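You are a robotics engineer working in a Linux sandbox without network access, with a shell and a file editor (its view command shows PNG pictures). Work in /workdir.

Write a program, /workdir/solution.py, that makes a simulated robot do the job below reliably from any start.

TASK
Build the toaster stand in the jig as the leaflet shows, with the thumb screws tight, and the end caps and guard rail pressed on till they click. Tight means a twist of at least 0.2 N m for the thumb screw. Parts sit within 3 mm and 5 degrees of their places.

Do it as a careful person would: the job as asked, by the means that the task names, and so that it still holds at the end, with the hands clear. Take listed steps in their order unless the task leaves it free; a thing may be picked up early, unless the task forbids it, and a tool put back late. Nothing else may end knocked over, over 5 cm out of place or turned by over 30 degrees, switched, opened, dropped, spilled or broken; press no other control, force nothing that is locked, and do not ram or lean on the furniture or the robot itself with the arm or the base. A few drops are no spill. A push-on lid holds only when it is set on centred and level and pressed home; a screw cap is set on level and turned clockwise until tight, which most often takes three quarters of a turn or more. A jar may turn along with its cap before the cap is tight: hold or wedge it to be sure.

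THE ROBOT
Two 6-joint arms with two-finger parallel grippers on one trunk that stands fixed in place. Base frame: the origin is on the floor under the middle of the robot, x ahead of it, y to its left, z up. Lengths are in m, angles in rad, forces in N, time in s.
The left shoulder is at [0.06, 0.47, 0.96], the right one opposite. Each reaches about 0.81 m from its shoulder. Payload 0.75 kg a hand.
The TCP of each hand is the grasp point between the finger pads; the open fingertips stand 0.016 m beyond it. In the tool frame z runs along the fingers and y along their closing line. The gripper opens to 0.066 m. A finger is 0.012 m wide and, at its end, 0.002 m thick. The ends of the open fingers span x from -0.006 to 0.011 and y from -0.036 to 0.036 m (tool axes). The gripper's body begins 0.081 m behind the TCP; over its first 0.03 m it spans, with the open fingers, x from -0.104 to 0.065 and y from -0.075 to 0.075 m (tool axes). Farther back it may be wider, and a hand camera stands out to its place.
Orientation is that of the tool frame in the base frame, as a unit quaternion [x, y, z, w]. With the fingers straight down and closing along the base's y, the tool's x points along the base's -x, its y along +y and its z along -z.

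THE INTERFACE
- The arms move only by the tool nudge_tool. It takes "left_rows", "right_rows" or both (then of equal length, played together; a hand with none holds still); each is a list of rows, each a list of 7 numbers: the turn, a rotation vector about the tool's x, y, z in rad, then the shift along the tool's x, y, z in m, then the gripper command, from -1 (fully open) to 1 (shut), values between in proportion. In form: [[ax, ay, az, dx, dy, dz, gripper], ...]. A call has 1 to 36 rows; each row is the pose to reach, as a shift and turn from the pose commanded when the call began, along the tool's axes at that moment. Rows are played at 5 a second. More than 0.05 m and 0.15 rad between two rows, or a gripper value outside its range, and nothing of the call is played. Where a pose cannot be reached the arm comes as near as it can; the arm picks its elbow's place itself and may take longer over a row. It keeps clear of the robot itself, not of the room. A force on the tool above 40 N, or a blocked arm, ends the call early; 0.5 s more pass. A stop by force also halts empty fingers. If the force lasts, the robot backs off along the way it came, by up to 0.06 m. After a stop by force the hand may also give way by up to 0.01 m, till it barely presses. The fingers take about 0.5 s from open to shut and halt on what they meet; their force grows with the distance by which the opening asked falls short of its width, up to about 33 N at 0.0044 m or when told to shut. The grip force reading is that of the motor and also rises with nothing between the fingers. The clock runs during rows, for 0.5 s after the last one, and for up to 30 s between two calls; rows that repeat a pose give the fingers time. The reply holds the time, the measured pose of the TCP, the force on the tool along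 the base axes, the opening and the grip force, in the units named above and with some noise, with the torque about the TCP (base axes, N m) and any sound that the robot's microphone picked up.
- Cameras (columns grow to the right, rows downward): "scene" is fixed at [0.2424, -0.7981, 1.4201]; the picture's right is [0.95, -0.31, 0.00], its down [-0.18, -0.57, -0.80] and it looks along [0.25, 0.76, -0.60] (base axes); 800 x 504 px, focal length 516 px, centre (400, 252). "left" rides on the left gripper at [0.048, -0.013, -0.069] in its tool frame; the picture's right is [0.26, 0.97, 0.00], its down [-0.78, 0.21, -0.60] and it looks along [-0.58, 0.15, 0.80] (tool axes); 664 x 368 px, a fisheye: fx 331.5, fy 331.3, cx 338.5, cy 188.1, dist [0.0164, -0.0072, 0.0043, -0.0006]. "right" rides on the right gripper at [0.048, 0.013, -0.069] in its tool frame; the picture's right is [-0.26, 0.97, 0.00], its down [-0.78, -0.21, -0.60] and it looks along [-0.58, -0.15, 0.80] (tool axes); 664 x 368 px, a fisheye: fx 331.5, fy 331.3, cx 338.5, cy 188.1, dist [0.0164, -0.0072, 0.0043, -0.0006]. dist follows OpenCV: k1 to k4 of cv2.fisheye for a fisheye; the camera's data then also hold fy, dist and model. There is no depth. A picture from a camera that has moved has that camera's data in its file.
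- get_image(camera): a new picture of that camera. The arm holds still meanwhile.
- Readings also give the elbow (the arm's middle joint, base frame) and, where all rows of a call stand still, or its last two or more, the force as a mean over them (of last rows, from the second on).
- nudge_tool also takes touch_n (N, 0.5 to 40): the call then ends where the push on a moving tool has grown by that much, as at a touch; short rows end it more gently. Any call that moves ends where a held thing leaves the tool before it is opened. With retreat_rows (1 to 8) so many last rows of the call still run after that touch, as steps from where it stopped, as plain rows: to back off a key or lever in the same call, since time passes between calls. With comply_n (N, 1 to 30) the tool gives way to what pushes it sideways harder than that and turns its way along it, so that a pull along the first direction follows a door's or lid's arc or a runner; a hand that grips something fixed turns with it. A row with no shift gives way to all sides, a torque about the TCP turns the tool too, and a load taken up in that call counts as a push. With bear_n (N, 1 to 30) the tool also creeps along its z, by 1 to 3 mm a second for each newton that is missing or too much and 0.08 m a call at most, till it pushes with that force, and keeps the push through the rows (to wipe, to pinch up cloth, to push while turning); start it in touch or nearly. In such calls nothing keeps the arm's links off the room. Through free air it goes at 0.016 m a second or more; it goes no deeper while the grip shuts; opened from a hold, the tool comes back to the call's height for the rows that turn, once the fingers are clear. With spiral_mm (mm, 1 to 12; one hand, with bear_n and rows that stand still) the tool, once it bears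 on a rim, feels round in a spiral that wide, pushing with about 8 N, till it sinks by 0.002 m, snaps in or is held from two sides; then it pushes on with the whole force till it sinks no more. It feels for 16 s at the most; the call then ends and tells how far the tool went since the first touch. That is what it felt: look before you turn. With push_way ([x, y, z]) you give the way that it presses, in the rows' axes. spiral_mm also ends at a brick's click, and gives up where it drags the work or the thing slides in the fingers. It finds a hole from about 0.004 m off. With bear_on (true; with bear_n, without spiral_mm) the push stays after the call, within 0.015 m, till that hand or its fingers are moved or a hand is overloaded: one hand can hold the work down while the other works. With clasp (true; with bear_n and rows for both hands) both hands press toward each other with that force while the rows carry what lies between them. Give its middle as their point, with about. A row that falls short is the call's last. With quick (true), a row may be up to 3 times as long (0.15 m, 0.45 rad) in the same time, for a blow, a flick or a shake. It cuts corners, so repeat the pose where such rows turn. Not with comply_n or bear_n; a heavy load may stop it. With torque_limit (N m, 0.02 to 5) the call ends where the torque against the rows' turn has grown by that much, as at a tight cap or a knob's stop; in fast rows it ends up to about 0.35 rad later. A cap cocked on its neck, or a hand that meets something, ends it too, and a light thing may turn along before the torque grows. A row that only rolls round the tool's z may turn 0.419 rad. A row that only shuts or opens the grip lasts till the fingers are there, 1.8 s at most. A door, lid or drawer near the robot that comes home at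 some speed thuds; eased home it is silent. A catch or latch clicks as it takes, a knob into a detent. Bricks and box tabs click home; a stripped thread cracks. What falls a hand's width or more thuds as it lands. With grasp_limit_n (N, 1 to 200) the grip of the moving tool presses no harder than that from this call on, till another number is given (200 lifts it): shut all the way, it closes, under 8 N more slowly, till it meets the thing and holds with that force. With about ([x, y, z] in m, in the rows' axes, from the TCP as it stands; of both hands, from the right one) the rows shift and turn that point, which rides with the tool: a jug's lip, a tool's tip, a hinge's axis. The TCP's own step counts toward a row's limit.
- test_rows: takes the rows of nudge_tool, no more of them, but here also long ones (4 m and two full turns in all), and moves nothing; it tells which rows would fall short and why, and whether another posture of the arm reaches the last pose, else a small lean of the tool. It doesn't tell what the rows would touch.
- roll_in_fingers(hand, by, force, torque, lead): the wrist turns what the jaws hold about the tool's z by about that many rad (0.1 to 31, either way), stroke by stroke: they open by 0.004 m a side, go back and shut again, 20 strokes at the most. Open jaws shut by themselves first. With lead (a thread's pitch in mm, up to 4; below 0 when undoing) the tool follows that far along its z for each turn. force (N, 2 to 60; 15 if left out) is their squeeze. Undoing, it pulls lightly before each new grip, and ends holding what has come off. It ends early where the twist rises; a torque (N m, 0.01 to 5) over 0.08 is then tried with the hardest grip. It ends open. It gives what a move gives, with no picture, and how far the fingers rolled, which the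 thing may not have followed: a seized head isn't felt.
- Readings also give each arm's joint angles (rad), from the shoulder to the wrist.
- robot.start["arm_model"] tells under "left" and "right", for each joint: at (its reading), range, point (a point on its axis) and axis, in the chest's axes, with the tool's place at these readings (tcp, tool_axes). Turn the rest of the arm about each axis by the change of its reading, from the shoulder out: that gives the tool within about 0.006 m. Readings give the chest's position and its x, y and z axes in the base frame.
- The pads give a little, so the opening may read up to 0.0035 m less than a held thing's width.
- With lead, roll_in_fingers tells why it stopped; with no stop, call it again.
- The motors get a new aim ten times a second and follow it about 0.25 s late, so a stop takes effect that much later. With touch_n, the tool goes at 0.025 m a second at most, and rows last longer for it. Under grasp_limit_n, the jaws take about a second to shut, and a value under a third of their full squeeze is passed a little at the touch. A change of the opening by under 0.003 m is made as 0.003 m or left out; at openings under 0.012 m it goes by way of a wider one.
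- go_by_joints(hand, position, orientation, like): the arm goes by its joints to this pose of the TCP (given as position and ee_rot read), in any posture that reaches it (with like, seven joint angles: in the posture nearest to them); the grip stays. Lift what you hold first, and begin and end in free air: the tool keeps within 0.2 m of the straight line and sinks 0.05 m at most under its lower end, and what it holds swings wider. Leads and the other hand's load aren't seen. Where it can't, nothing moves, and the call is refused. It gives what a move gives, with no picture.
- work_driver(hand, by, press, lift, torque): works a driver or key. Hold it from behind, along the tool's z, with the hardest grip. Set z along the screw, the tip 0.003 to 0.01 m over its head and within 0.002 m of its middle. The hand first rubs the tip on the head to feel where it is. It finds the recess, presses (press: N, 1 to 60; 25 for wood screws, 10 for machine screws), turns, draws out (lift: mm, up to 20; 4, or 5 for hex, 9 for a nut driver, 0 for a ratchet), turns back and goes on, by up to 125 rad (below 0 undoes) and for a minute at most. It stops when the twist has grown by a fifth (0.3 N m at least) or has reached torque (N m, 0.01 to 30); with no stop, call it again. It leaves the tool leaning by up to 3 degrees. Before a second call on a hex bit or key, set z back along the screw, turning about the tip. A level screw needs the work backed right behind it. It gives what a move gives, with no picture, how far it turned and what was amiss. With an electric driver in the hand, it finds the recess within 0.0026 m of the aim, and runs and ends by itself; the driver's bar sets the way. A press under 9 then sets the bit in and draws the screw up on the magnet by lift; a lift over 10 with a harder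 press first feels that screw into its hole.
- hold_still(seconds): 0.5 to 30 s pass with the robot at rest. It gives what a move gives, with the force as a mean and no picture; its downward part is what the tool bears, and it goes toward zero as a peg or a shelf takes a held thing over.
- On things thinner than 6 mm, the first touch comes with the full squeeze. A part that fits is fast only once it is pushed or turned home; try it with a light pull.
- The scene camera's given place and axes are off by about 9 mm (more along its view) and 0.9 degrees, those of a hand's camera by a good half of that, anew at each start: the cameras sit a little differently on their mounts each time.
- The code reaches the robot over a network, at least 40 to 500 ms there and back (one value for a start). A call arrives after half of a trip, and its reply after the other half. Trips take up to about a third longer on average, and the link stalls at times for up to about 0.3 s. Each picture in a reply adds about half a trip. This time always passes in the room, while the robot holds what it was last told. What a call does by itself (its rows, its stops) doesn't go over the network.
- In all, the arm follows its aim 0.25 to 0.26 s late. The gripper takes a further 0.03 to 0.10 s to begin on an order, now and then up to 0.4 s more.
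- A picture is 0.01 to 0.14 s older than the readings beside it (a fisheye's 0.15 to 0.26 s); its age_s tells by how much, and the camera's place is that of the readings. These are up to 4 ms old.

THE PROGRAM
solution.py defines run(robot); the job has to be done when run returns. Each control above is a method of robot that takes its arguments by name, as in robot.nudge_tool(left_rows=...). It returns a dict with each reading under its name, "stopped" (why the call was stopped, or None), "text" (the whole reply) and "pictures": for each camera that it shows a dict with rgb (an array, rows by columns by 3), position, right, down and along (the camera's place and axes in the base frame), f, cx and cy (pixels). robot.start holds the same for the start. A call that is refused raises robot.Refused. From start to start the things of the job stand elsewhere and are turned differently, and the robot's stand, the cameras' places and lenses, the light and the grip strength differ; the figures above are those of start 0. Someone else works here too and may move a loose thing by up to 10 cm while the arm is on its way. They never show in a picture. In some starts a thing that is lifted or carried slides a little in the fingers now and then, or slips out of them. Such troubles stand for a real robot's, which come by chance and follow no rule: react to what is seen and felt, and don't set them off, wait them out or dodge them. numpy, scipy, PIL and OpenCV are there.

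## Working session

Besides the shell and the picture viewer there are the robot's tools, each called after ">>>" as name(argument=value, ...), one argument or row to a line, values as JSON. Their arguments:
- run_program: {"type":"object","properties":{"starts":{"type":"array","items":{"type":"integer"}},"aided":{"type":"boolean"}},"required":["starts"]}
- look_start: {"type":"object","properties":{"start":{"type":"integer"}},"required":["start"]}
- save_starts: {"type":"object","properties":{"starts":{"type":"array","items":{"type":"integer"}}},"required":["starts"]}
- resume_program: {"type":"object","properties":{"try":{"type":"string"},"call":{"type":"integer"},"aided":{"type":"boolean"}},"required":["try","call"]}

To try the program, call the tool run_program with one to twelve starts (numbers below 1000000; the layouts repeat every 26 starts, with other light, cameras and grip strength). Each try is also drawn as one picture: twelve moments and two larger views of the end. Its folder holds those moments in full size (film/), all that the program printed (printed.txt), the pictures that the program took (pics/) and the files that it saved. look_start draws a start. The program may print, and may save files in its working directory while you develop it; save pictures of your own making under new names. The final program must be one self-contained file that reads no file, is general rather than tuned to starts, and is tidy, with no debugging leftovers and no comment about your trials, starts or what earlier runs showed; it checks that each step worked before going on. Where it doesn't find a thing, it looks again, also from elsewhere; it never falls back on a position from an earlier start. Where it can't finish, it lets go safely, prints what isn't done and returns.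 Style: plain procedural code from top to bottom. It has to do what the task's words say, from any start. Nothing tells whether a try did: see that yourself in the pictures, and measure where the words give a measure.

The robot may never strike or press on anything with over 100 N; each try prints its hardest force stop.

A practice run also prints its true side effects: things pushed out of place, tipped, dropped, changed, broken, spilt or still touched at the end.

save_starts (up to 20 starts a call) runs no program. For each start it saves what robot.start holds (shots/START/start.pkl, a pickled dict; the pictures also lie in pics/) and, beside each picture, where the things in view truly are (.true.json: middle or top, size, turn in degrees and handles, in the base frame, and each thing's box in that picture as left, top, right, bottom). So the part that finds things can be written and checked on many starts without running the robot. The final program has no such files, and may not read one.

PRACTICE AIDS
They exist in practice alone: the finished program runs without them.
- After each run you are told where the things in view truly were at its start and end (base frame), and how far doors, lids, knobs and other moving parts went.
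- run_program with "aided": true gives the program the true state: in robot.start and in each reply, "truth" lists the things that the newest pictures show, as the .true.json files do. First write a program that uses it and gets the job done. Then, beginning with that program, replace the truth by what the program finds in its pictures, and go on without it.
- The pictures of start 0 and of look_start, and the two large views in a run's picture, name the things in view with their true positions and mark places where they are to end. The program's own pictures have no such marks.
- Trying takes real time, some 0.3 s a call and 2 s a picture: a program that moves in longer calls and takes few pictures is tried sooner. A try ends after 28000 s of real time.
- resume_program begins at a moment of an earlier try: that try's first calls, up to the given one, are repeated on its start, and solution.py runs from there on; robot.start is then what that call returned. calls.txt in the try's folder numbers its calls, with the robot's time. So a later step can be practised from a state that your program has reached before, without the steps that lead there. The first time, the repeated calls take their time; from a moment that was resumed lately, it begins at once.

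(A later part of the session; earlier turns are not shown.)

```bash
cd /workdir; cat src/i_find.py devx.py t10.py
```

```text
# ---------------------------------------------------------------- finding things

CUES = {"frame": ("dark",), "shelf": ("dark",), "brace": ("dark",), "rail": ("steel",), "cap": ("teal",),
        "screw": ("brass", "steel"), "hook": ("white", "steel"), "frame tray": ("wood",), "shelf tray": ("wood",),
        "small tray": ("wood",)}
COUNTS = {"frame": 2, "shelf": 1, "brace": 3, "rail": 1, "frame tray": 1, "shelf tray": 1, "small tray": 1, "cap": 4,
          "screw": 4, "hook": 5}
RESTS = {"hook": [np.eye(3), turn(np.pi * X), turn(83 * DEG * X), turn(-83 * DEG * X)],
         "screw": [np.eye(3), turn(np.pi * X), turn(69 * DEG * X)]}
RAISED = {"frame": 0.012, "shelf": 0.025, "brace": 0.03, "rail": 0.012, "cap": 0.04, "screw": 0.04, "hook": 0.04}
SMALL = ("cap", "screw", "hook")
TRAY_PLACES = {"cap": ("small tray", [(0, -32 - 42 * k, 8.5) for k in range(4)]),
               "screw": ("small tray", [(0, 153 - 46.3 * k, 22.8) for k in range(4)]),
               "hook": ("small tray", [(71.2, k * POCKET_PITCH, 58.6) for k in range(-2, 3)]),
               "brace": ("frame tray", [(0, 54 + 44 * k, 24) for k in range(3)]),
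               "rail": ("shelf tray", [(0, 143, 8.5)])}


def depths_of(view):
    """For every fourth pixel, how far the camera sees before a known thing is in the way; 0 on the arms."""
    height, width = view.rgb.shape[:2]
    grid = np.stack(np.meshgrid(np.arange(1.5, width, 4), np.arange(1.5, height, 4)), -1)
    eye, known, depths = view.pose[:3, 3], gather(obstacles([arm.held for arm in world.arms.values()], False)), []
    for pixels in np.array_split(grid.reshape(-1, 2), 12):
        rays, far = rays_of(view, pixels), np.full(len(pixels), 2.0)
        clear = in_picture(view, pixels, 0) & (crossings(eye, rays, far, view.hulls, 1.5 * MM) == 2)
        depths.append(clear * crossings(eye, rays, far, known, 0))
    return cv2.erode(np.concatenate(depths).reshape(grid.shape[:2]).astype(np.float32), np.ones((2, 2)))


def strange_edges(view):
    """How near each pixel is to an edge that no known thing accounts for."""
    edges, pieces = thin_edges(view).max(0).astype(np.float32) / 100, thing_hulls()
    for thing in world.things:
        line = outline(view, thing.form, place(thing), pieces, spacing=1)
        for pixel, normal in zip(line.pixels[::2], line.normal[::2]):
            along = 3 * np.array([-normal[1], normal[0]])
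            cv2.line(edges, np.round(pixel - along).astype(int), np.round(pixel + along).astype(int), 0, 5)
    return blurred(cv2.dilate(edges, np.ones((3, 3))), 1.2)


def field_of(views, tones, low, high, pitch):
    """In a box of cells, how surely each holds something of a tone: all views that have it in sight should agree."""
    axes = [np.arange(a, b + pitch, pitch, dtype=np.float32) for a, b in zip(low, high)]
    layer = np.stack(np.meshgrid(axes[0], axes[1], np.float32(0), indexing="ij"), -1)[:, :, 0]
    count = np.zeros((len(axes[2]), *layer.shape[:2]), np.float32)
    doubt = np.zeros((len(tones), *count.shape), np.float32)
    for view in views:
        refresh(view)
        depths = depths_of(view)
        images = [strange_edges(view) if tone == "steel" else tone_maps(view, 0)[TONES.index(tone)] * np.float32(0.01)
                  for tone in tones]
        eye, R = view.pose[:3, 3].astype(np.float32), view.pose[:3, :3].astype(np.float32)
        for k, z in enumerate(axes[2]):
            local = (layer - eye) @ R + z * R[2]
            pixels, distance = project(view, local), np.sqrt(np.einsum("ijk,ijk->ij", local, local))
            seen = distance < cv2.remap(depths, (pixels - 1.5) / 4, None, cv2.INTER_NEAREST) + MM
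            weight = (seen & (local[..., 2] > 0.03)) * np.minimum(1, 120 * pitch / distance)
            count[k] += weight
            for total, image in zip(doubt, images):
                total[k] += weight * (1 - cv2.remap(image, pixels, None, cv2.INTER_LINEAR))
    take_reading(world.reading)
    values = np.exp(-2.5 * (doubt + 0.3) / (count + 0.3))
    values[:, :, [0, -1]] = values[:, :, :, [0, -1]] = values[:, -1] = 0
    return Record(low=np.array(low, np.float32), pitch=pitch, values=dict(zip(tones, values)))


def cells_of(field, points):
    depth, length, width = next(iter(field.values.values())).shape
    x, y, z = (np.clip((points[..., k] - field.low[k]) / field.pitch + 0.5, 0, size - 1).astype(np.int32)
               for k, size in enumerate((length, width, depth)))
    return (z * length + x) * width + y


def probes_of(kind, tone):
    """Points just inside the pieces of a tone, and points just outside the shape."""
    form = FORMS[kind]
    own = (form.tone == TONES.index(tone)) & ((form.left[:, 2] + form.right[:, 2] > -0.5) | (kind in SMALL))
    points, outward = form.points[own], unit(form.left + form.right)[own]
    if tone == "wood":
        outward = unit(outward * (1, 1, 0))
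    inner = points - outward * {"steel": 1, "dark": 6, "wood": 8}.get(tone, 4) * MM
    outer = points + outward * (7 if kind in SMALL else 12) * MM
    outer = outer[gap_to(np.pad(outer, ((0, 0), (0, 1))), form, np.eye(4)) > 5 * MM]
    return scattered(inner, 40 // len(CUES[kind])), scattered(outer, 40 // len(CUES[kind]))


def proposals(kind, field):
    """Poses at which a field suggests the thing at rest near the field's floor, the best first."""
    probes = {tone: probes_of(kind, tone) for tone in CUES[kind]}
    anchors = probes[CUES[kind][0]][0]
    heat = field.values[CUES[kind][0]]
    around = cv2.blur(heat.reshape(-1, heat.shape[2]), (int(0.05 / field.pitch),) * 2).reshape(heat.shape)
    heat = (np.maximum(heat - 0.8 * around, 0) ** 2).astype(float).ravel() + 1e-12
    seeds = 60000
    z, x, y = np.unravel_index(RANDOM.choice(len(heat), seeds, p=heat / heat.sum()), around.shape)
    rests = np.array(RESTS.get(kind, [np.eye(3)]))
    R = spin(RANDOM.uniform(-np.pi, np.pi, seeds), 2) @ rests[RANDOM.integers(len(rests), size=seeds)]
    if kind in ("hook", "screw"):
        R[::2] = Rotation.random(seeds // 2, rng=RANDOM).as_matrix()
    p = field.low + field.pitch * np.column_stack([x, y, z])
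    p -= np.einsum("nij,nj->ni", R, anchors[RANDOM.integers(len(anchors), size=seeds)])
    middle, corners = FORMS[kind].points.mean(0), scattered(FORMS[kind].corners, 24)
    size = np.linalg.norm(FORMS[kind].points - middle, axis=1).max()
    tilt = {"hook": 0.7, "screw": 0.7, "cap": 0.2, "brace": 0.25}.get(kind, 0.0)
    for scale in np.append(np.geomspace(3, 0.4, 12) * field.pitch, 0):
        lowest = (R[:, 2] @ corners.T).min(1) + p[:, 2]
        p[:, 2] += np.clip(lowest, TABLE, max(field.low[2] - 2 * MM, TABLE) + RAISED.get(kind, 0)) - lowest
        score = np.zeros(len(p))
        for part in np.array_split(np.arange(len(p)), len(p) // 5000 + 1):
            turns, shifts = np.swapaxes(R[part], 1, 2).astype(np.float32), p[part, None].astype(np.float32)
            for tone, (inner, outer) in probes.items():
                values = field.values[tone].ravel()
                inner, outer = inner @ turns + shifts, outer @ turns + shifts
                score[part] += values[cells_of(field, inner)].mean(1) - values[cells_of(field, outer)].mean(1)
        centres, order = p + R @ middle, np.argsort(-score)[:20000]
        cells = np.column_stack([centres / 0.02, R[:, :, 0] * 1.2 * (kind != "screw"), R[:, :, 2] * 1.2])
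        best = order[np.sort(np.unique(np.round(cells[order]), axis=0, return_index=True)[1])][:200]
        R, p, centres, score = R[best], p[best], centres[best], score[best]
        if scale:
            noise = RANDOM.normal(size=(16 * len(best), 6)) * scale * RANDOM.uniform(0.2, 1, (16 * len(best), 1))
            noise[:len(best)] = 0
            R = Rotation.from_rotvec(noise[:, :3] * (tilt, tilt, 1) / size).as_matrix() @ np.tile(R, (16, 1, 1))
            p = np.tile(centres, (16, 1)) + noise[:, 3:] * (1, 1, 0.6) - R @ middle
    return [(pose(*both), value / len(probes)) for both, value in zip(zip(p, R), score)]


def apart_from(A, B):
    """How far two poses of a small thing are apart, whatever its turn about its own axis."""
    return norm(A[:3, 3] - B[:3, 3]) + 0.015 * norm(A[:3, 2] - B[:3, 2])


def middle_of(form, T):
    return carry(T, (form.low + form.high) / 2)


def best_views(kind, views, T, count):
    """The views that show most of a thing at this pose."""
    pieces = joined(gather([(FORMS[kind], T)]), thing_hulls())
    shown = [len(outline(view, FORMS[kind], T, pieces, view.hulls, 8).index) for view in views]
    return [views[k] for k in np.argsort(shown)[::-1][:count] if shown[k] > 3]


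def try_pose(kind, views, T, slacks=(4.0, 1.0)):
    """Lay a thing on the edges of the pictures near a pose; gives the pose, how well it fits and its merit."""
    form, blockers = FORMS[kind], thing_hulls()
    size = np.ptp(form.corners, axis=0).max() / 2
    for slack in slacks:
        angle = slack * MM / size / DEG * (1.5 if kind in SMALL else 1)
        level = 1 if kind in SMALL or kind == "brace" else 0.1
        M = step_at(middle_of(form, T), T[:3, 3])
        spread = size_of((angle * level, angle * level, angle), (slack, slack, 0.1 if "tray" in kind else slack))
        step, _, fit, count = lay_on(views, form, T, M @ spread @ M.T, blockers)
        T = moved(T, step)
    usual = kind == "cap" and T[2, 2] > 0.95 or any(apart_from(T, seat) < 3 * MM for seat in seats_of(kind))
    return Record(pose=T, fit=fit, count=count, merit=(fit - 0.5 + 0.12 * usual) * count)


def overlap(kind, T):
    """The share of a thing's outline that would lie inside other things."""
    balls = placed_balls(T, FORMS[kind].balls)
    gaps = [gap_to(balls, thing.form, place(thing)) - (4 if thing.kind == kind else -2) * MM for thing in world.things]
    return float((np.min([*gaps, balls[:, 2] - TABLE + 3 * MM], 0) < 0).mean())


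def seats_of(kind):
    """Where the trays have places for things of a kind."""
    tray, places = TRAY_PLACES.get(kind, (None, []))
    return [place(each) @ pose(np.multiply(at, MM)) for each in things_of(tray) for at in places]


def variants(kind, T):
    """Poses in which a thing looks much as in this one."""
    if kind in ("frame", "shelf"):
        return [T @ pose(R=turn(np.pi * Z))]
    if "tray" in kind:
        return [turned(T, np.pi * Z, middle_of(FORMS[kind], T))]
    if kind == "cap":
        quarters = [X, -X, Y, -Y, 2 * X]
        return [turned(T, T[:3, :3] @ axis * np.pi / 2, middle_of(FORMS[kind], T)) for axis in quarters]
    return []


def rough_score(kind, views, T, blockers):
    """How well a pose, or one within some millimetres of it, lies on the pictures' edges."""
    pieces, score = joined(gather([(FORMS[kind], T)]), blockers), 0
    shifts = 2.5 * MM * np.array(list(itertools.product((0, -1, 1), repeat=3)))
    for view in views:
        line = outline(view, FORMS[kind], T, pieces, view.hulls, 5)
        score += map_score(view, line, line.pixels + np.tensordot(shifts, line.slope, (1, 2)), 2) - 0.15 * len(line.index)
    return np.max(score)


def best_pose(kind, views, poses, count, likely=()):
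    """Of several poses of a thing at one place, the one that fits the pictures best; the likely ones are all tried."""
    views, blockers = best_views(kind, views, poses[0], 4), thing_hulls()
    poses = sorted(poses, key=lambda T: -rough_score(kind, views, T, blockers) + 200 * overlap(kind, T))
    tried = [try_pose(kind, views, T) for T in poses[:count]] + [try_pose(kind, views, T, (1.2,)) for T in likely]
    best = max(tried, key=lambda each: each.merit * (overlap(kind, each.pose) < 0.15))
    return max([best] + [try_pose(kind, views, T, (2, 1)) for T in variants(kind, best.pose)], key=lambda each: each.merit)


def blank(field, form, T):
    """Take a thing out of a field."""
    hot = np.flatnonzero(np.maximum.reduce(list(field.values.values())) > 0.15)
    z, x, y = np.unravel_index(hot, next(iter(field.values.values())).shape)
    balls = np.column_stack([field.low + field.pitch * np.column_stack([x, y, z]), 0 * x])
    for part in np.array_split(np.arange(len(hot)), len(hot) // 20000 + 1):
        inside = hot[part][gap_to(balls[part], form, T) < max(2 * field.pitch, 4 * MM)]
        for values in field.values.values():
            values.ravel()[inside] = 0.1


def judged(kind, found, field):
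    found.good = found.fit > 0.62 and found.count > (40 if kind in SMALL else 200) and overlap(kind, found.pose) < 0.15
    if found.good:
        blank(field, FORMS[kind], found.pose)
    return found


def next_find(kind, views, field, likely=()):
    """The thing that the field suggests most, laid on the pictures' edges; None if it suggests nothing."""
    suggested = [(T, score) for T, score in proposals(kind, field)[:80] if score > 0.08 and overlap(kind, T) < 0.3]
    if not suggested:
        return None
    head = FORMS[kind].middles[0] if kind in SMALL else FORMS[kind].points.mean(0)
    poses, likely = ([T for T in some if norm(carry(T, head) - carry(suggested[0][0], head)) < 0.016]
                     for some in ([T for T, _ in suggested], [*seats_of(kind), *likely]))
    found = best_pose(kind, views, poses[:40 if kind in SMALL else 6], {"hook": 4, "screw": 3}.get(kind, 1), likely)
    if not judged(kind, found, field).good:
        blank(field, FORMS[kind], suggested[0][0])
    return found


def take_in(kind, views, field):
    """Add the missing things of a kind to what is known, as far as they are found; gives the doubtful finds."""
    doubtful, usual = [], [] if kind in SMALL else seats_of(kind)
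    while len(things_of(kind)) < COUNTS[kind] and len(doubtful) < 5:
        found = judged(kind, best_pose(kind, views, [usual.pop()], 1), field) if usual else next_find(kind, views, field)
        if found is None:
            break
        if DEBUG: DEBUG(kind, found, found.good)  #D
        if not found.good:
            doubtful.append(found)
            continue
        level = 3 if kind in SMALL else 1 if kind == "brace" else 0.3
        thing = add_thing(kind, found.pose, size_of((level, level, 3 if kind in SMALL else 1), 2))
        for view in best_views(kind, views, found.pose, 4):
            measure(view, thing, thing.form, place(thing), thing_hulls(thing))
        take_reading(world.reading)
    return doubtful
DEBUG = None  #D
# dev helpers, exec'd after final.py
import pickle,time,sys,json
np.set_printoptions(precision=3,suppress=True,linewidth=200)
class Rec:
    def __init__(s,robot,out='calls.pkl'):
        s.r=robot;s.start=robot.start;s.Refused=robot.Refused;s.f=open(out,'wb');s.n=0;s.truth=robot.start.get('truth');s.put(('start',{},dict(robot.start)))
    def put(s,x): pickle.dump(x,s.f);s.f.flush()
    def __getattr__(s,k):
        def f(**kw):
            s.n+=1;Rec.beat=time.time()
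            r=getattr(s.r,k)(**kw);s.put((k,kw,dict(r)));s.last=r;Rec.beat=time.time()
            if r.get('stopped') or 'heard' in r.get('text',''): trace('!!',k,r.get('stopped'),[l for l in r['text'].split('\n') if 'heard' in l])
            if r.get('truth'): s.truth=r['truth']
            return r
        return f
def load_calls(run):
    f=open(run if run.endswith('pkl') else f'/workdir/runs/{run}/calls.pkl','rb');out=[]
    while True:
        try: out.append(pickle.load(f))
        except EOFError: return out
def notes(r): return [l for l in r['text'].split('\n') if not any(k in l for k in('_position','_ee_rot','force:','_torque','_opening','angles','_elbow','chest','time:','allow'))]
def rz(a): return turn(Z*a*DEG)
def tool(az=0,tilt=0,roll=0): return rz(az)@turn(-Y*tilt*DEG)@np.diag([-1.,1,-1])@rz(-roll)
def truth_things(truth):
    ts=truth['things'] if isinstance(truth,dict) else truth
    return ts
def shots_truth(s):
    out={}
    for c in ('scene','left','right'):
        for t in json.load(open(f'/workdir/shots/{s%26}/pics/000_{c}.true.json'))['things']: out[(t['name'],tuple(t['centre']))]=t
    return sorted(out.values(),key=lambda t:(t['name'],t['centre'][1]))
def init_truth(ts,small=True):
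    sp=size_of((.05,.05,.5),(.5,.5,.2));tr=size_of((.05,.05,1),(3,3,.1))
    by=lambda n:[t for t in ts if t['name']==n]
    t=by('assembly jig')[0];jig=add_thing('jig',pose((*t['centre'][:2],.74),rz(t['yaw']%180-90)),size_of((.01,.01,.3),(.3,.3,.05)))
    fs=sorted(by('side frame'),key=lambda t:-t['centre'][1])
    add_thing('frame tray',pose((*fs[0]['centre'][:2],.74),rz(fs[0]['yaw']-90)),tr)
    for t in fs: add_thing('frame',pose((*t['centre'][:2],.7484),rz(t['yaw']-90))@pose((0,-.009,0)),size_of(.5,(.5,.5,.2)))
    for t in by('cross brace'): add_thing('brace',pose(t['centre'],rz(t['yaw'])),size_of((.3,.3+t['tilt'],.5),.5))
    t=by('steel shelf')[0];add_thing('shelf tray',pose((*t['centre'][:2],.74),rz(t['yaw'])),tr)
    add_thing('shelf',pose((*t['centre'][:2],.7605),rz(t['yaw']+90))@pose((.0065,0,0)),sp)
    for t in by('guard rail'): add_thing('rail',pose((*t['centre'][:2],.7485),rz(t['yaw'])),size_of(1,.5))
    c=by('end cap')+by('thumb screw')
    tray=add_thing('small tray',jig.pose@pose((-.242,0,0)),size_of((.05,.05,3),(10,15,.1)))
    if small:
        for t in by('utensil hook'):
            if t['tilt']<5: add_thing('hook',pose(t['centre'],rz(t['yaw']+90))@pose((.014,0,.015)),size_of(2,1))
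        for t in by('thumb screw'):
            if t['tilt']<5: add_thing('screw',pose(t['centre'])@pose((0,0,-.0075)),size_of(1,1))
        for t in by('end cap'):
            if t['tilt']<5: add_thing('cap',pose(t['centre'],rz(t['yaw']+90))@pose((0,0,-.0095)),size_of(1,1))
    world.walls=[(shape([box(300,0,140,260,0,330,'plain')]),jig.pose.copy())]
def overlay(view,things=None,sc=1.4,hands=False,text=''):
    im=np.ascontiguousarray((255*(view.rgb[:,:,::-1]/255.)**.7).astype(np.uint8));im=cv2.resize(im,None,fx=sc,fy=sc,interpolation=cv2.INTER_CUBIC)
    hul=thing_hulls()
    L=[outline(view,t.form,place(t),hul,view.hulls,5) for t in (things or world.things)]
    if view.camera in world.arms: L+=[outline(view,FINGER_LINES[s],finger_place(world.arms[view.camera],s),spacing=6) for s in SIDES]
    for l in L:
        for u,r in zip(l.pixels,l.rim): cv2.circle(im,(int((u[0]+.5)*sc*4-2),int((u[1]+.5)*sc*4-2)),3,(0,255,0) if r else (0,0,255),-1,cv2.LINE_AA,2)
    if hands:
        for a in world.arms.values():
            if a.name!=view.camera:
                for b in arm_balls(a,true_links(a),a.opening):
                    u=pixels_of(view,b[:3]);d=b[:3]-view.pose[:3,3]
                    if d@view.pose[:3,2]>.02: cv2.circle(im,(int(u[0]*sc),int(u[1]*sc)),int(b[3]/norm(d)*view.focal[0]*sc),(255,128,0),1,cv2.LINE_AA)
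    cv2.putText(im,text,(5,20),0,.6,(255,0,255),2)
    return im
def sheet(ims,out='/workdir/v/c.png',cols=2):
    ims=[cv2.resize(i,(int(ims[0].shape[0]*i.shape[1]/i.shape[0]),ims[0].shape[0])) if i.shape!=ims[0].shape else i for i in ims];w=max(i.shape[1] for i in ims)
    ims=[np.pad(i,((0,0),(0,w-i.shape[1]),(0,0))) for i in ims]
    while len(ims)%cols: ims.append(ims[0]*0)
    cv2.imwrite(out,np.vstack([np.hstack(ims[i:i+cols]) for i in range(0,len(ims),cols)]))
def errs(a):
    e=a.errors;return f'off {e[:6]/DEG} give {e[6:12]/DEG} shift {e[12:15]/MM} drift {e[15:18]/DEG} {e[18:]/MM}'
def which_start():
    import os,re
    return int(re.search(r'start(\d+)',os.getcwd()).group(1))

def watchdog(seconds,idle=240):
    import threading,faulthandler
    t0=time.time()
    def w():
        while True:
            time.sleep(2)
            if time.time()-t0>seconds or time.time()-Rec.beat>idle:
                print('WATCHDOG',time.time()-t0,flush=True);faulthandler.dump_traceback(file=sys.__stderr__);os._exit(3)
    Rec.beat=time.time();threading.Thread(target=w,daemon=True).start()

# ---- logging, snapshots, checkpoints
import os
def _f(x):
    if isinstance(x,(float,np.floating)): return '%.2f'%x if abs(x)<10 else '%.1f'%x
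    if isinstance(x,np.ndarray): return '['+' '.join('%.1f'%v for v in x.ravel())+']'
    if isinstance(x,(tuple,list)): return '('+' '.join(map(_f,x))+')'
    return str(x)
T0=time.time();LOG=None
def trace(*a):
    global LOG
    if LOG is None: LOG=open('log.txt','w')
    r=world.robot;LOG.write('%d %.0f/%.0f %s\n'%(getattr(r,'n',0),time.time()-T0,time.process_time(),' '.join(map(_f,a))));LOG.flush()
def snap(view):
    n=getattr(world.robot,'n',0);os.makedirs('snap',exist_ok=True)
    cv2.imwrite('snap/%d.jpg'%n,overlay(view,text=str(n)),[cv2.IMWRITE_JPEG_QUALITY,88]);return ''
def in_hand_text(arm):
    t=arm.held;G=inverse(t.pose)
    if not hasattr(t,'G0') or t.G0[0] is not arm: t.G0=(arm,t.pose.copy())
    s=step_at(t.G0[1][:3,3],np.array([.003,0,.006]))@step_between(t.G0[1],t.pose);return _f(np.r_[s[:3]/DEG,s[3:]/MM])+' op %.1f'%(arm.opening/MM)
def grip_text(g,P):
    T=P@g.tool;z=T[:3,2];return '%s t%.0f az%.0f m%.0f %s'%(g.arm.name[0],np.arccos(-z[2])/DEG,np.arctan2(z[1],z[0])/DEG,g.margin/MM,np.round(g.tool[:3,3]/MM).astype(int))
def plan_text(th,p):
    return '%s %.2f %s -> %s %s'%(p.way,p.cost,grip_text(p.first,place(th)),grip_text(p.last,p.between if p.way=='put down' else goal_of(p.seat,p.turns)),getattr(getattr(p,'seat',None),'name',''))
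def _forms(): return {**{('F',k):v for k,v in FORMS.items()},('R',):world.robot}
def mark_point(label=''):
    r=world.robot
    if not isinstance(r,Rec): return
    ids={id(v):k for k,v in _forms().items()}
    class P(pickle.Pickler):
        def persistent_id(s,o): return ids.get(id(o))
    os.makedirs('ck',exist_ok=True);rd=world.reading;world.reading={k:v for k,v in rd.items() if k!='pictures'}
    with open('ck/%d.pkl'%r.n,'wb') as f: P(f).dump(vars(world))
    trace('CK',label)
def resume(robot,run,call):
    fs=_forms();fs[('R',)]=robot
    class U(pickle.Unpickler):
        def persistent_load(s,k): return fs[tuple(k)]
    vars(world).update(U(open(f'/workdir/runs/{run}/ck/{call}.pkl','rb')).load())
    if robot is not None: robot.n=call
def DEBUG(kind,e,good): trace('find',kind,'*' if good else '-',middle_of(FORMS[kind],e.pose)*1000,'tilt',np.arccos(e.pose[2,2])/DEG,'fit',e.fit)

def rd(arm,label=''):
    r=world.reading;n=arm.name
    trace(label,'p',arm.pose[:3,3]*1000,'F',np.array(r.get(n+'_mean force',r[n+'_force'])),'T*10',np.array(r[n+'_wrist_torque'])*10,'op',arm.opening*1000,'ff',r[n+'_finger_force'],'lag',(arm.aim-arm.q)*1000)
_resume=resume
def resume(robot,run,call):
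    _resume(robot,run,call)
    for t in world.things: t.mass=MASSES.get(t.kind,.02)
_resume2=resume
def resume(robot,run,call):
    _resume2(robot,run,call)
    for a in world.arms.values(): vars(a).setdefault('borne',1.0)
    for s in world.seats: vars(s).setdefault('fast',bool(s.thing));vars(s).setdefault('turns',0)
def dev_build(kinds):
    for kind in kinds:
        if not any(seat.kind == kind for seat in world.seats): world.seats += seats_for(kind)
        world.last_seen.setdefault(kind, carry(place(things_of("jig")[0]), (-0.18, 0, 0)))
        skip=[]
        for _ in range(COUNTS[kind]):
            free=[s for s in world.seats if s.kind==kind and not s.thing and s.name not in skip]
            if not free: break
            seat=fit_one(free if kind=='hook' else free[:1])
            if seat:
                fasten(seat);trace('DONE',seat.name,seat.fast)
            else:
                trace('FAILED',free[0].name);print('FAILED',free[0].name);skip.append(free[0].name)
                for arm in world.arms.values():
                    if arm.held:
                        try: put_down(arm,arm.held.home,MARGINS[-1])
                        except Trouble as t:
                            trace('set aside',t)
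                            if arm.held: return
                if kind in('frame','shelf'): return
                if kind=='hook': break
exec(open('/workdir/t8.py').read().split("if __name__")[0])
NM={'frame':'side frame','shelf':'steel shelf','brace':'cross brace','rail':'guard rail','cap':'end cap','screw':'thumb screw','hook':'utensil hook'}
def DEBUG(kind,e,good):
    c=middle_of(FORMS[kind],G@e.pose);d=[norm(c-t['centre'])*1000 for t in tr if t['name']==NM.get(kind)]
    if good or V: print('  ','*' if good else ' ',kind,c*1000,'yaw %.0f tilt %.0f fit %.2f score %.2f merit %.0f'%(yaw_of(G@e.pose)/DEG,np.arccos(e.pose[2,2])/DEG,e.fit,e.score,e.merit),'err %.1f'%min(d,default=-1))
V='-v' in sys.argv
for run in [a for a in sys.argv[1:] if a[0]!='-']:
    t=time.time();views=replay(run);G,tr=to_truth(int(run.split('start')[1]));print(run,'%.1fs'%(time.time()-t))
    wide=views[1:14];J=world.things[0].pose[:3,3];t=time.time()
    for kinds,top in ((('shelf','frame','brace'),.96),(('frame tray','shelf tray','small tray'),.81),(('rail',),.82)):
        F=field_of(wide,CUES[kinds[0]],(.22,J[1]-.62,.742),(J[0]+.17,J[1]+.62,top),.005)
        for k in kinds: take_in(k,wide,F)
        print('%.1fs'%(time.time()-t))
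    close=views[14:]
    for kinds,tones in ((('cap','screw'),('teal','brass','steel')),(('hook',),('white','steel'))):
        F=field_of(close+wide,tones,(J[0]-.3,J[1]-.25,.742),(J[0]-.06,J[1]+.25,.83),.0025);print('field %.1fs'%(time.time()-t))
        if 'hook' in kinds: cv2.imwrite('v/d.png',cv2.resize(np.vstack([np.hstack([(F.values[k][a:b].max(0)*255).astype(np.uint8)[::-1,::-1] for k in tones]) for a,b in((0,10),(10,30))]),None,fx=4,fy=4))
        for k in kinds: take_in(k,close+wide,F)
        print('%.1fs'%(time.time()-t))
    print([(k,len(things_of(k))) for k in COUNTS if len(things_of(k))!=COUNTS[k]])
    for v in views: refresh(v)
    sheet([overlay(v,sc=1.4) for v in close],cols=2)
    print(resource.getrusage(0).ru_maxrss/1e3,'MB')
```

```bash
cd /workdir; cat src/f_plan.py src/g_move.py src/z_job.py
```

```text
# ---------------------------------------------------------------- keeping clear

FAR, HEAVY = 0.04, 0.15
HOLDING_TORQUES = np.array([0.5, 0.2, 0.4])


def finger_balls():
    """Balls (x, y, z, radius) that fill the finger on the side of +y, with its tip at y = 0."""
    balls, z = [], 15.0
    while z > -78:
        back, front, inner, outer = (np.interp(-z, (-16, 37, 50, 81), values) for values in (
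            (-1.5, -18.6, -23, -25), (9.4, 19.8, 29.5, 24), (0, 5.3, 6, 6), (2.1, 24, 28, 34)))
        r = (outer - inner) / 2
        balls += [(x, inner + r, z, r) for x in np.linspace(back + r, front - r, 4 if z > 5 else 3)]
        z -= max(3, 1.3 * r)
    return np.array(balls) * MM


def body_balls(sign):
    balls = [(x, y, -96, 16) for x in (-15, 15) for y in np.linspace(-60, 60, 7)]
    balls += [(x, y, z, 17) for x in (-89, -68) for y in (-8, 8) for z in (-101, -120)]
    balls += [(-45, 0, -120, 24), (0, 0, -135, 38), (0, 0, -170, 38), (0, 0, -205, 42)]
    balls += [(54, 14 * sign, -77, 17), (40, 14 * sign, -95, 14)]
    return np.array(balls, float) * MM


FINGER_BALLS = finger_balls()


def hand_balls(arm, opening):
    finger = FINGER_BALLS + (0, opening / 2, 0, 0)
    return np.vstack([finger, finger * (1, -1, 1, 1), body_balls(arm.sign)])


def placed_balls(T, balls):
    centres = balls[:, :3] @ np.swapaxes(T[..., :3, :3], -1, -2) + T[..., None, :3, 3]
    return np.concatenate([centres, np.broadcast_to(balls[:, 3:], centres.shape[:-1] + (1,))], -1)


def link_balls(links):
    share = np.linspace(0, 0.85, 6)[:, None]
    fore = links.elbow[..., None, :] + share * (links.wrist - links.elbow)[..., None, :]
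    return np.concatenate([fore, np.full(fore.shape[:-1] + (1,), 0.042)], -1)


def gaps_to(balls, placed):
    """Distance of each ball from the nearest of some placed shapes, up to FAR."""
    centres, radii = np.ascontiguousarray(balls[:, :3].T, np.float32), balls[:, 3].astype(np.float32)
    gaps = np.full(len(balls), FAR, np.float32)
    if not len(balls):
        return gaps
    low, high = centres.min(1) - radii.max() - FAR, centres.max(1) + radii.max() + FAR
    for form, T in placed:
        middle, half = carry(T, (form.low + form.high) / 2), (form.high - form.low) / 2
        if (np.abs(middle - (low + high) / 2) > (high - low) / 2 + np.abs(T[:3, :3]) @ half).any():
            continue
        local = T[:3, :3].T.astype(np.float32) @ (centres - T[:3, 3:].astype(np.float32))
        x, y, z = (np.abs(local[k] - float(form.low[k] + half[k])) - float(half[k]) for k in range(3))
        near = np.nonzero(np.maximum(np.maximum(x, y), z) < radii + gaps)[0]
        if len(near):
            rounding = form.boxes[:, 6:]
            x, y, z = (np.abs(local[k, near] - form.boxes[:, k, None]) - form.boxes[:, 3 + k, None] for k in range(3))
            flat = box_gap(x + rounding, y + rounding) - rounding
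            gaps[near] = np.minimum(gaps[near], box_gap(flat, z).min(0) - radii[near])
    return gaps


def box_gap(a, b):
    """Distance from a corner, given the distances beyond its two sides."""
    return np.sqrt(np.maximum(a, 0) ** 2 + np.maximum(b, 0) ** 2) + np.minimum(np.maximum(a, b), 0)


def gap_to(balls, form, T):
    return gaps_to(balls, [(form, T)])


def room_gap(balls, placed):
    """For each set of balls, its least distance from the table and some placed shapes."""
    flat = balls.reshape(-1, 4)
    return np.minimum(flat[:, 2] - flat[:, 3] - TABLE, gaps_to(flat, placed)).reshape(balls.shape[:-1]).min(-1)


def ball_gap(balls, others):
    """For each set of balls, its least distance from some other balls."""
    flat = balls.reshape(-1, 4)
    gaps = np.full(len(flat), FAR)
    low, high = (others[:, :3] - others[:, 3:]).min(0) - FAR, (others[:, :3] + others[:, 3:]).max(0) + FAR
    near = ((flat[:, :3] + flat[:, 3:] > low) & (flat[:, :3] - flat[:, 3:] < high)).all(1)
    if near.any():
        gaps[near] = (cdist(flat[near, :3], others[:, :3]) - others[:, 3]).min(1) - flat[near, 3]
    return np.minimum(gaps.reshape(balls.shape[:-1]).min(-1), FAR)


def in_hand(thing):
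    while thing is not None and thing.kind != "hand":
        thing = thing.parent
    return thing


def obstacles(skip=(), walls=True):
    placed = [(thing.form, place(thing)) for thing in world.things if not any(thing is other for other in skip)]
    return placed + world.walls + [(FORMS["stand"], np.eye(4))] if walls else placed


def arm_balls(arm, links, opening):
    return np.concatenate([placed_balls(links.tool, hand_balls(arm, opening)), link_balls(links)], -2)


def arm_gap(arm, q, opening=None):
    """For one or many sets of joint angles, how near the arm and its load come to anything."""
    links, other = true_links(arm, q), other_arm(arm)
    balls = arm_balls(arm, links, arm.opening if opening is None else opening)
    if arm.held:
        balls = np.concatenate([balls, placed_balls(links.tool @ arm.held.pose, arm.held.form.balls)], -2)
    gap = room_gap(balls, obstacles([arm.held]))
    others = arm_balls(other, true_links(other), other.opening) + (0, 0, 0, 0.008)
    gap = np.minimum(gap, ball_gap(balls, np.vstack([others[:2 * len(FINGER_BALLS):5], others[2 * len(FINGER_BALLS):]])))
    return np.minimum(gap, links.tool[..., 0, 3] - 0.18)


def weight_cost(thing, poses, grips):
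    """How near the thing's weight comes to twisting it out of each grip."""
    lever = (inverse(grips) @ np.append(thing.form.centre, 1))[..., :3]
    torques = 9.81 * thing.mass * np.cross(lever, (poses @ grips)[..., 2, :3])
    return ((torques / HOLDING_TORQUES) ** 2).sum(-1)


def least_bend(mass):
    """With the elbow straighter than this, friction and a load together read as a force that stops the arm."""
    return 4.4 * mass - 0.6


def joint_span(a, b):
    return np.linalg.norm((a - b) * (0.6, 0.5, 0.35, 0.15, 0.2, 0.13), axis=-1)


def joint_line(a, b, pitch):
    return a + np.linspace(0, 1, int(joint_span(a, b) / pitch) + 2)[1:, None] * (b - a)


def waypoints(arm, goal, count):
    """Joint angles strewn round both ends of a way and between them, the later ones farther; a heavy load stays level."""
    share = np.clip(RANDOM.uniform(-0.7, 1.7, (count, 1)), 0, 1)
    load = pose(carry(arm.held.pose, arm.held.form.centre)) if arm.held else np.eye(4)
    poses = true_links(arm, arm.q + share * (goal - arm.q)).tool @ load
    size = np.linspace(0.5, 1, count)[:, None] * np.maximum(RANDOM.uniform(-0.3, 1, (count, 5)), 0)
    poses[:, :3, 3] += 0.15 * size[:, :1] * RANDOM.normal(size=(count, 3)) * (1, 1, 0.5) + size[:, 1:3] @ [-0.3 * X, 0.4 * Z]
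    turns = RANDOM.normal(size=(count, 3)) * (size[:, 3:] @ [(0.6, 0.6, 0), 1.3 * Z])
    if load_of(arm) > HEAVY:
        turns[:, :2] = 0.3 * turns[:, :2] + np.cross(poses[:, :3, :3] @ arm.pose[2, :3], Z)[:, :2]
    for part in ((1, 1, 0), Z):
        poses[:, :3, :3] = Rotation.from_rotvec(turns * part).as_matrix() @ poses[:, :3, :3]
    return np.clip(readings_for(arm, poses @ inverse(load)), LOW + 0.1, HIGH - 0.1)


def shortened(corners, is_clear):
    """A way with its corners cut where there is room."""
    for attempt in range(30):
        if attempt % 10 == 0:
            for k in reversed(range(1, len(corners) - 1)):
                if is_clear(corners[k - 1], corners[k + 1]):
                    del corners[k]
        elif attempt < 20 and len(corners) > 2:
            i, k = np.sort(RANDOM.choice(len(corners) - 1, 2, replace=False))
            a, b = (corners[n] + RANDOM.random() * (corners[n + 1] - corners[n]) for n in (i, k))
            if is_clear(a, b):
                corners[i + 1:k + 1] = [a, b]
    return corners


def burdens(arm, q):
    """How much a load twists in the grip and strains the arm, and how far it leans from how it is now."""
    tools = chain(arm, q, arm.shoulder).tool
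    twist = weight_cost(arm.held, tools @ arm.held.pose, inverse(arm.held.pose))
    lean = np.arccos(np.clip(tools[:, 2, :3] @ arm.pose[2, :3], -1, 1))
    return np.column_stack([twist / 0.35, (least_bend(arm.held.mass) - q[:, 2]) / 0.05, lean / (35 * DEG)])


def route(arm, goal, wanted, patience):
    """Joint angles that lead to the goal clear of everything and easy on a heavy load, or None."""
    start = arm.q
    ends = arm_gap(arm, np.array([start, goal]))
    bearable = 1 + np.maximum(burdens(arm, np.array([start, goal])).max(0), 0) if load_of(arm) > HEAVY else None

    def is_free(q):
        needed = np.minimum(ends[0] + 4 * wanted * joint_span(q, start), ends[1] + 4 * wanted * joint_span(q, goal)) - 3 * MM
        free = arm_gap(arm, q) >= np.minimum(needed, wanted)
        return free if bearable is None else free & (burdens(arm, q) < bearable).all(1)

    def is_clear(a, b):
        line = joint_line(a, b, 0.012)
        return (len(line) < 8 or is_free(line[2::5]).all()) and is_free(line).all()

    def grow(tree, target):
        """Stretch a tree of ways toward a target as far as there is room; True if it gets there."""
        way = tree[np.argmin(joint_span(np.array([way[-1] for way in tree]), target))]
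        line = joint_line(way[-1], target, 0.012)
        for part in np.array_split(line, len(line) // 8 + 1):
            free = np.cumprod(is_free(part)).sum()
            if free:
                tree.append(way + [part[free - 1]])
            if free < len(part):
                return False
        return True

    if is_clear(start, goal):
        return [goal]
    trees = [[[start]], [[goal]]]
    for targets in np.array_split(waypoints(arm, goal, patience), patience // 40):
        for target in targets[is_free(targets)]:
            for first, second in (trees, trees[::-1]):
                size = len(first)
                grow(first, target)
                if len(first) > size and grow(second, first[-1][-1]):
                    return shortened(trees[0][-1] + trees[1][-1][-2::-1], is_clear)[1:]
    return None


# ---------------------------------------------------------------- moving
# A joint sags under weight and trails its aim by a band of friction; the aims allow for both.

SAG = np.array([0, 2.4, 2.5, 12, 4, 0]) * 1e-3
SOFTNESS = np.array([10, 5, 6, 30, 15, 30]) * 1e-3
BAND, BAND_PER_WEIGHT = np.array([2, 4.5, 6, 2.5, 3, 2.8]) * 1e-3, np.array([0, 1.2, 0, 0, 0, 0]) * 1e-3


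class Trouble(Exception):
    """A step has not gone as planned."""


def grip_for(opening):
    return float(np.clip(1 - opening / 0.033, -1, 1))


def torques_from(links, force, point):
    return (np.cross(point[..., None, :] - links.points, force[..., None, :]) * links.axes).sum(-1)


def sag_and_band(arm, q):
    links = chain(arm, q, arm.shoulder)
    own = weight_torques(links, 0.0)
    load = 0 * own
    if arm.held:
        middle = (links.tool @ arm.held.pose @ np.append(arm.held.form.centre, 1))[..., :3]
        load = torques_from(links, -9.81 * load_of(arm) * Z, middle)
    return SAG * own + SOFTNESS * load, BAND + BAND_PER_WEIGHT * np.abs(own + load)


def aims_for(arm, path):
    sags, bands = sag_and_band(arm, np.vstack([arm.q, path]))
    lead, before, aims = np.clip(arm.aim + sags[0] - arm.q, -bands[0], bands[0]), arm.q, []
    for q, sag, band in zip(path, sags[1:], bands[1:]):
        lead, before = np.clip(lead + 25 * (q - before), -band, band), q
        aims.append(q - sag + lead)
    return np.array(aims)


def paced(arm, corners, speed=1.0, wary=False):
    """Joint angles row by row along straight pieces, starting and ending gently; if wary, slower near things."""
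    fine = np.vstack([corners[0]] + [joint_line(a, b, 0.002) for a, b in zip(corners, corners[1:])])
    if wary:
        speed = speed * np.clip(np.repeat(arm_gap(arm, fine[1::8]), 8)[:len(fine) - 1] / FAR, 0.3, 1)
    tools = chain(arm, fine, arm.shoulder).tool
    shifts = np.linalg.norm(np.diff(tools[:, :3, 3], axis=0), axis=1)
    turns = np.linalg.norm(rotvec_of(tools[1:, :3, :3] @ np.swapaxes(tools[:-1, :3, :3], 1, 2)), axis=1)
    effort = np.maximum.reduce([shifts / 0.04, turns / 0.11, np.abs(np.diff(fine, axis=0)).max(1) / 0.18]) / speed
    effort = np.concatenate([[0], np.cumsum(effort + 1e-9)])
    pace = np.ones(int(effort[-1]) + 2)
    pace[[0, -1]] = 0.5
    at = np.cumsum(pace) / pace.sum() * effort[-1]
    return np.column_stack([np.interp(at, effort, joint) for joint in fine.T])


def rows_to(arm, aims, quick):
    """Rows for the first aims that fit into one call, and the aims that are left; long steps are halved."""
    aims, most = np.vstack([arm.aim, aims]), 2.5 if quick else 1
    for _ in range(6):
        tools = chain(arm, aims, arm.shoulder).tool
        steps = inverse(tools[:-1]) @ tools[1:]
        long = np.linalg.norm(steps[:, :3, 3], axis=1) > 0.048 * most
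        long |= np.linalg.norm(rotvec_of(steps[:, :3, :3]), axis=1) > 0.135 * most
        if not long.any():
            break
        at = np.nonzero(long)[0]
        aims = np.insert(aims, at + 1, (aims[at] + aims[at + 1]) / 2, 0)
    local = inverse(tools[0]) @ tools[1:37]
    rows = np.column_stack([rotvec_of(local[:, :3, :3]), local[:, :3, 3], np.full(len(local), arm.grip)])
    rows = rows[np.cumsum(np.linalg.norm(rows[:, :3], axis=1) > 2.2) == 0]
    return rows, aims[1:len(rows) + 1], aims[len(rows) + 1:]


def play(arm, aims, free=True, **options):
    """Send the aims. After a move through free air, where the joints came to rest shows what the aim truly is."""
    for _ in range(20):
        rows, sent, aims = rows_to(arm, aims, options.get("quick"))
        expected = arm.q
        for aim, sag, band in zip(sent, *sag_and_band(arm, sent)):
            expected = np.clip(expected, aim + sag - band, aim + sag + band)
        reply = world.robot.nudge_tool(**{arm.name + "_rows": rows.tolist()}, **options)
        take_reading(reply)
        world.clicks += any(line.startswith("heard") and ("snap" in line or "click" in line) for line in reply["text"].splitlines())
        arm.aim = arm.q.copy() if reply["stopped"] else sent[-1]
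        if reply["stopped"]:
            break
        if not len(aims):
            arm.aim = arm.aim + 0.6 * free * (arm.q - expected)
            break
    for each in world.arms.values():
        if each.held and (each.opening < 0.3 * each.width - MM or each is arm and "left the tool" in str(reply["stopped"])):
            attach(each.held, None)
            each.held = None
            raise Trouble("it has slipped out of the fingers")
    return reply


def follow(arm, path, **options):
    aims = aims_for(arm, np.array(path))
    return play(arm, np.vstack([aims, aims[-1]]), **options)


def straight(A, B, pitch=0.004):
    """Poses on the straight way from one to another."""
    step = step_between(A, B)
    count = int(max(norm(step[3:]), 0.15 * norm(step[:3])) / pitch) + 1
    return np.array([moved(A, step * (k + 1) / count) for k in range(count)])


def glide(arm, *poses, speed=0.4, start=None, **options):
    """Move the tool in straight lines through the poses; False if the move was stopped."""
    corners = [arm.pose if start is None else start, *poses]
    path = [paced(arm, readings_for(arm, [A, *straight(A, B)]), speed) for A, B in zip(corners, poses)]
    return not follow(arm, np.vstack(path), **options)["stopped"]


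def set_grip(arm, grip):
    arm.grip = grip
    play(arm, np.array([arm.aim]), free=False)


def off_target(arm, target, points, way):
    """How far some points of the tool are from where the target wants them: across a way at most, and along it."""
    miss = carry(arm.pose, points) - carry(target, points)
    along = miss @ way
    return np.linalg.norm(miss - along[:, None] * way, axis=1).max(), along.mean()


def bring(arm, target, points, way, tolerance, tries=4):
    """Come to a pose along a way, again and again until some points of the tool are near enough to their places."""
    for attempt in range(tries):
        run_up = [shifted(target, -0.004 * way)] if attempt or abs(off_target(arm, target, points, way)[1]) < 0.003 else []
        if not glide(arm, *run_up, target):
            return False
        across, along = off_target(arm, target, points, way)
        trace("bring", across / MM, along / MM)  #D
        if across < tolerance * (1 + 0.2 * attempt) and abs(along) < 2 * MM:
            break
    return True


def travel(arm, q, tries=((0.025, 400),)):
    """Go to these joint angles clear of everything; each try names the room wanted and the patience in planning."""
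    for wanted, patience in tries:
        corners = route(arm, q, wanted, patience)
        if corners is not None:
            return not follow(arm, paced(arm, [arm.q, *corners], 1 - load_of(arm), wary=True))["stopped"]
    trace("no route")  #D
    return False


# ---------------------------------------------------------------- the job

LARGE_SEARCHES = ((("shelf", "frame"), 0.22), (("frame tray", "shelf tray", "small tray"), 0.07), (("brace", "rail"), 0.08))


def first_look():
    """Find the jig in the pictures of the start."""
    views = [picture_of(camera, world.robot.start) for camera in ("scene", *HANDS)]
    for view in views[1:]:
        measure_fingers(view)
    jig = add_thing("jig", jig_from(views), size_of((0.02, 0.02, 4), (20, 20, 0.1)))
    for view in views * 2:
        measure_things(view, [jig])
    return jig


def search_in(kinds, views, low, high, pitch):
    tones = sorted({tone for kind in kinds for tone in CUES[kind]})
    field = field_of(views, tones, low, high, pitch)
    return {kind: take_in(kind, views, field) for kind in kinds}


def survey():
    """Look the table over, first from high above, and find the parts and their trays."""
    jig = first_look()
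    J, views = jig.pose.copy(), []
    leaflet = (shape([box(300, 0, 140, 260, 0, 330, "plain")]), J)
    world.walls = [leaflet, (shape([box(0, 0, 400, 900, 0, 230, "plain")]), J)]
    park(world.arms["left"])
    for arm in reversed(world.arms.values()):
        views += views_of(arm, carry(J, (-0.03, 0, 0.02)), 2, 0.3, 0.42, lowest=50 * DEG)
        views += views_of(arm, carry(J, (-0.09, -0.36 * arm.sign, 0.06)), 3, 0.3, 0.42, lowest=50 * DEG)
        park(arm)
    views.append(look("scene"))
    for view in views:
        measure_things(view, [jig])
    for kinds, top in LARGE_SEARCHES:
        search_in(kinds, views, (0.22, J[1, 3] - 0.62, TABLE + 0.002), J[:3, 3] + (0.17, 0.62, top), 0.005)
    world.walls = [leaflet, (shape([box(-200, 0, 100, 220, 0, 65, "plain")]), J)]
    close = []
    for arm in reversed(world.arms.values()):
        close += views_of(arm, carry(J, (-0.2, -0.09 * arm.sign, 0.02)), 3, 0.19, 0.26, lowest=55 * DEG)
        park(arm)
    for kinds in (("cap", "screw"), ("hook",)):
        search_in(kinds, close + views[:-1], J[:3, 3] + (-0.31, -0.25, 0.002), J[:3, 3] + (-0.06, 0.25, 0.09), 0.0025)
    world.walls = [leaflet]


def floors():
    """The levels on which a stray part may lie."""
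    return [TABLE] + [place(shelf)[2, 3] + 0.004 for shelf in things_of("shelf") if shelf.done]


def seek_round(kind, spot, count):
    """Look round a spot for the missing things of a kind; True if one is found."""
    known, small, views = len(things_of(kind)), kind in SMALL, []
    reach, top, pitch = (0.15, 0.09, 0.0025) if small else (0.32, 0.24, 0.005)
    over_shelf = len(floors()) > 1 and gaps_to(np.array([[*spot[:2], floors()[1], 0]]), obstacles(walls=False))[0] < 0.01
    for level in floors()[::-1] if over_shelf else floors()[:1]:
        target = np.array([*spot[:2], level + 0.02])
        for arm in sorted(world.arms.values(), key=lambda arm: norm(arm.shoulder - target)):
            if len(views) < count and not arm.held:
                if not other_arm(arm).held:
                    park(other_arm(arm))
                views += views_of(arm, target, count - len(views), *((0.17, 0.27) if small else (0.3, 0.45)), lowest=30 * DEG)
        if views:
            search_in([kind], views, target - (reach, reach, 0.018), target + (reach, reach, top), pitch)
        if len(things_of(kind)) > known:
            return True
        count += 3
    return False


def seek(kind, spot):
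    """Look for a missing thing, first round the spot where it was, then all over the table."""
    J = place(things_of("jig")[0])
    spots = [carry(J, (x, y, 0)) for x in (-0.2, 0, 0.2) for y in np.arange(-2, 3) * 0.22]
    return any(seek_round(kind, each, 4) for each in [spot] + sorted(spots, key=lambda each: norm((each - spot)[:2])))


def forget(thing):
    world.things = [other for other in world.things if other is not thing]
    world.last_seen[thing.kind] = middle_of(thing.form, place(thing))


def mount(plan):
    """Set the held part into its seat and leave it there."""
    arm, seat, clicks = plan.last.arm, plan.seat, world.clicks
    thing = arm.held
    set_in(arm, seat, plan.turns)
    if seat.kind == "screw":
        start_thread(arm, seat)
    seat.fast = seat.kind not in RESTING or world.clicks > clicks
    if seat.kind in ("cap", "rail") and not seat.fast:
        seat.fast = press(arm, carry(arm.pose, PADS), (13, 20, 26, 32))
    glide(arm, arm.pose, free=False)
    let_go(arm, arm.width + 2 * plan.last.margin, seat.base)
    seat.thing, seat.turns = thing, plan.turns
    if not seen_in_seat(arm, seat) and not (seat.fast and seat.kind in RESTING):
        seat.thing = None
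        raise Trouble("it is not in its seat")
    thing.done = True


def next_move(seats, shunned):
    """The part that is easiest to get into one of these seats, and the plan for it."""
    kind = seats[0].kind
    things = [arm.held for arm in world.arms.values() if arm.held] or [each for each in things_of(kind) if not each.done]
    plans = [(plan_for(each, seats, [grip for thing, grip in shunned if thing is each]), each) for each in things]
    return min([(plan, each) for plan, each in plans if plan], key=lambda pair: pair[0].cost, default=(None, None))


def fit_one(seats):
    """Get one more part into one of these seats; gives the seat, or None if that fails again and again."""
    kind, shunned, troubles = seats[0].kind, [], 0
    for _ in range(30):
        mark_point(kind)  #D
        plan, thing = next_move(seats, shunned)
        try:
            if not plan:
                trace("no plan")  #D
                if len(things_of(kind)) == COUNTS[kind] or not seek(kind, world.last_seen[kind]):
                    return None
                continue
            trace("PLAN", thing.name, plan_text(thing, plan))  #D
            if not in_hand(thing):
                pick_up(thing, plan.first)
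            elif plan.way == "hand over":
                pass_over(thing, plan)
            elif plan.way == "put down":
                put_down(plan.first.arm, plan.between, plan.last.margin)
            else:
                mount(plan)
                return plan.seat
        except Trouble as trouble:
            print(f"{seats[0].name if len(seats) == 1 else kind}: {trouble}")
            trace("TROUBLE", trouble)  #D
            troubles += 1
            if troubles > 5:
                break
            if not in_hand(thing):
                shunned.append((thing, plan.first))
                if "no way" not in str(trouble):
                    forget(thing)
                    seek_round(kind, world.last_seen[kind], 4)
    return None


def fasten(seat):
    for _ in range(3):
        try:
            if not seat.fast:
                mark_point("fasten")  #D
                (tighten if seat.kind == "screw" else press_on_top)(seat)
        except Trouble as trouble:
            print(f"{seat.name}: {trouble}")
            trace("TROUBLE", trouble)  #D


def build(last=None):
    for kind in DEPTHS:
        if not any(seat.kind == kind for seat in world.seats):
            world.seats += seats_for(kind)
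        world.last_seen.setdefault(kind, carry(place(things_of("jig")[0]), (-0.18, 0, 0)))
        for _ in range(COUNTS[kind]):
            free = [seat for seat in world.seats if seat.kind == kind and not seat.thing]
            if free and not fit_one(free if kind == "hook" else free[:1]):
                return
            for seat in world.seats:
                if seat.thing:
                    fasten(seat)
        if kind == last: return  #D
```

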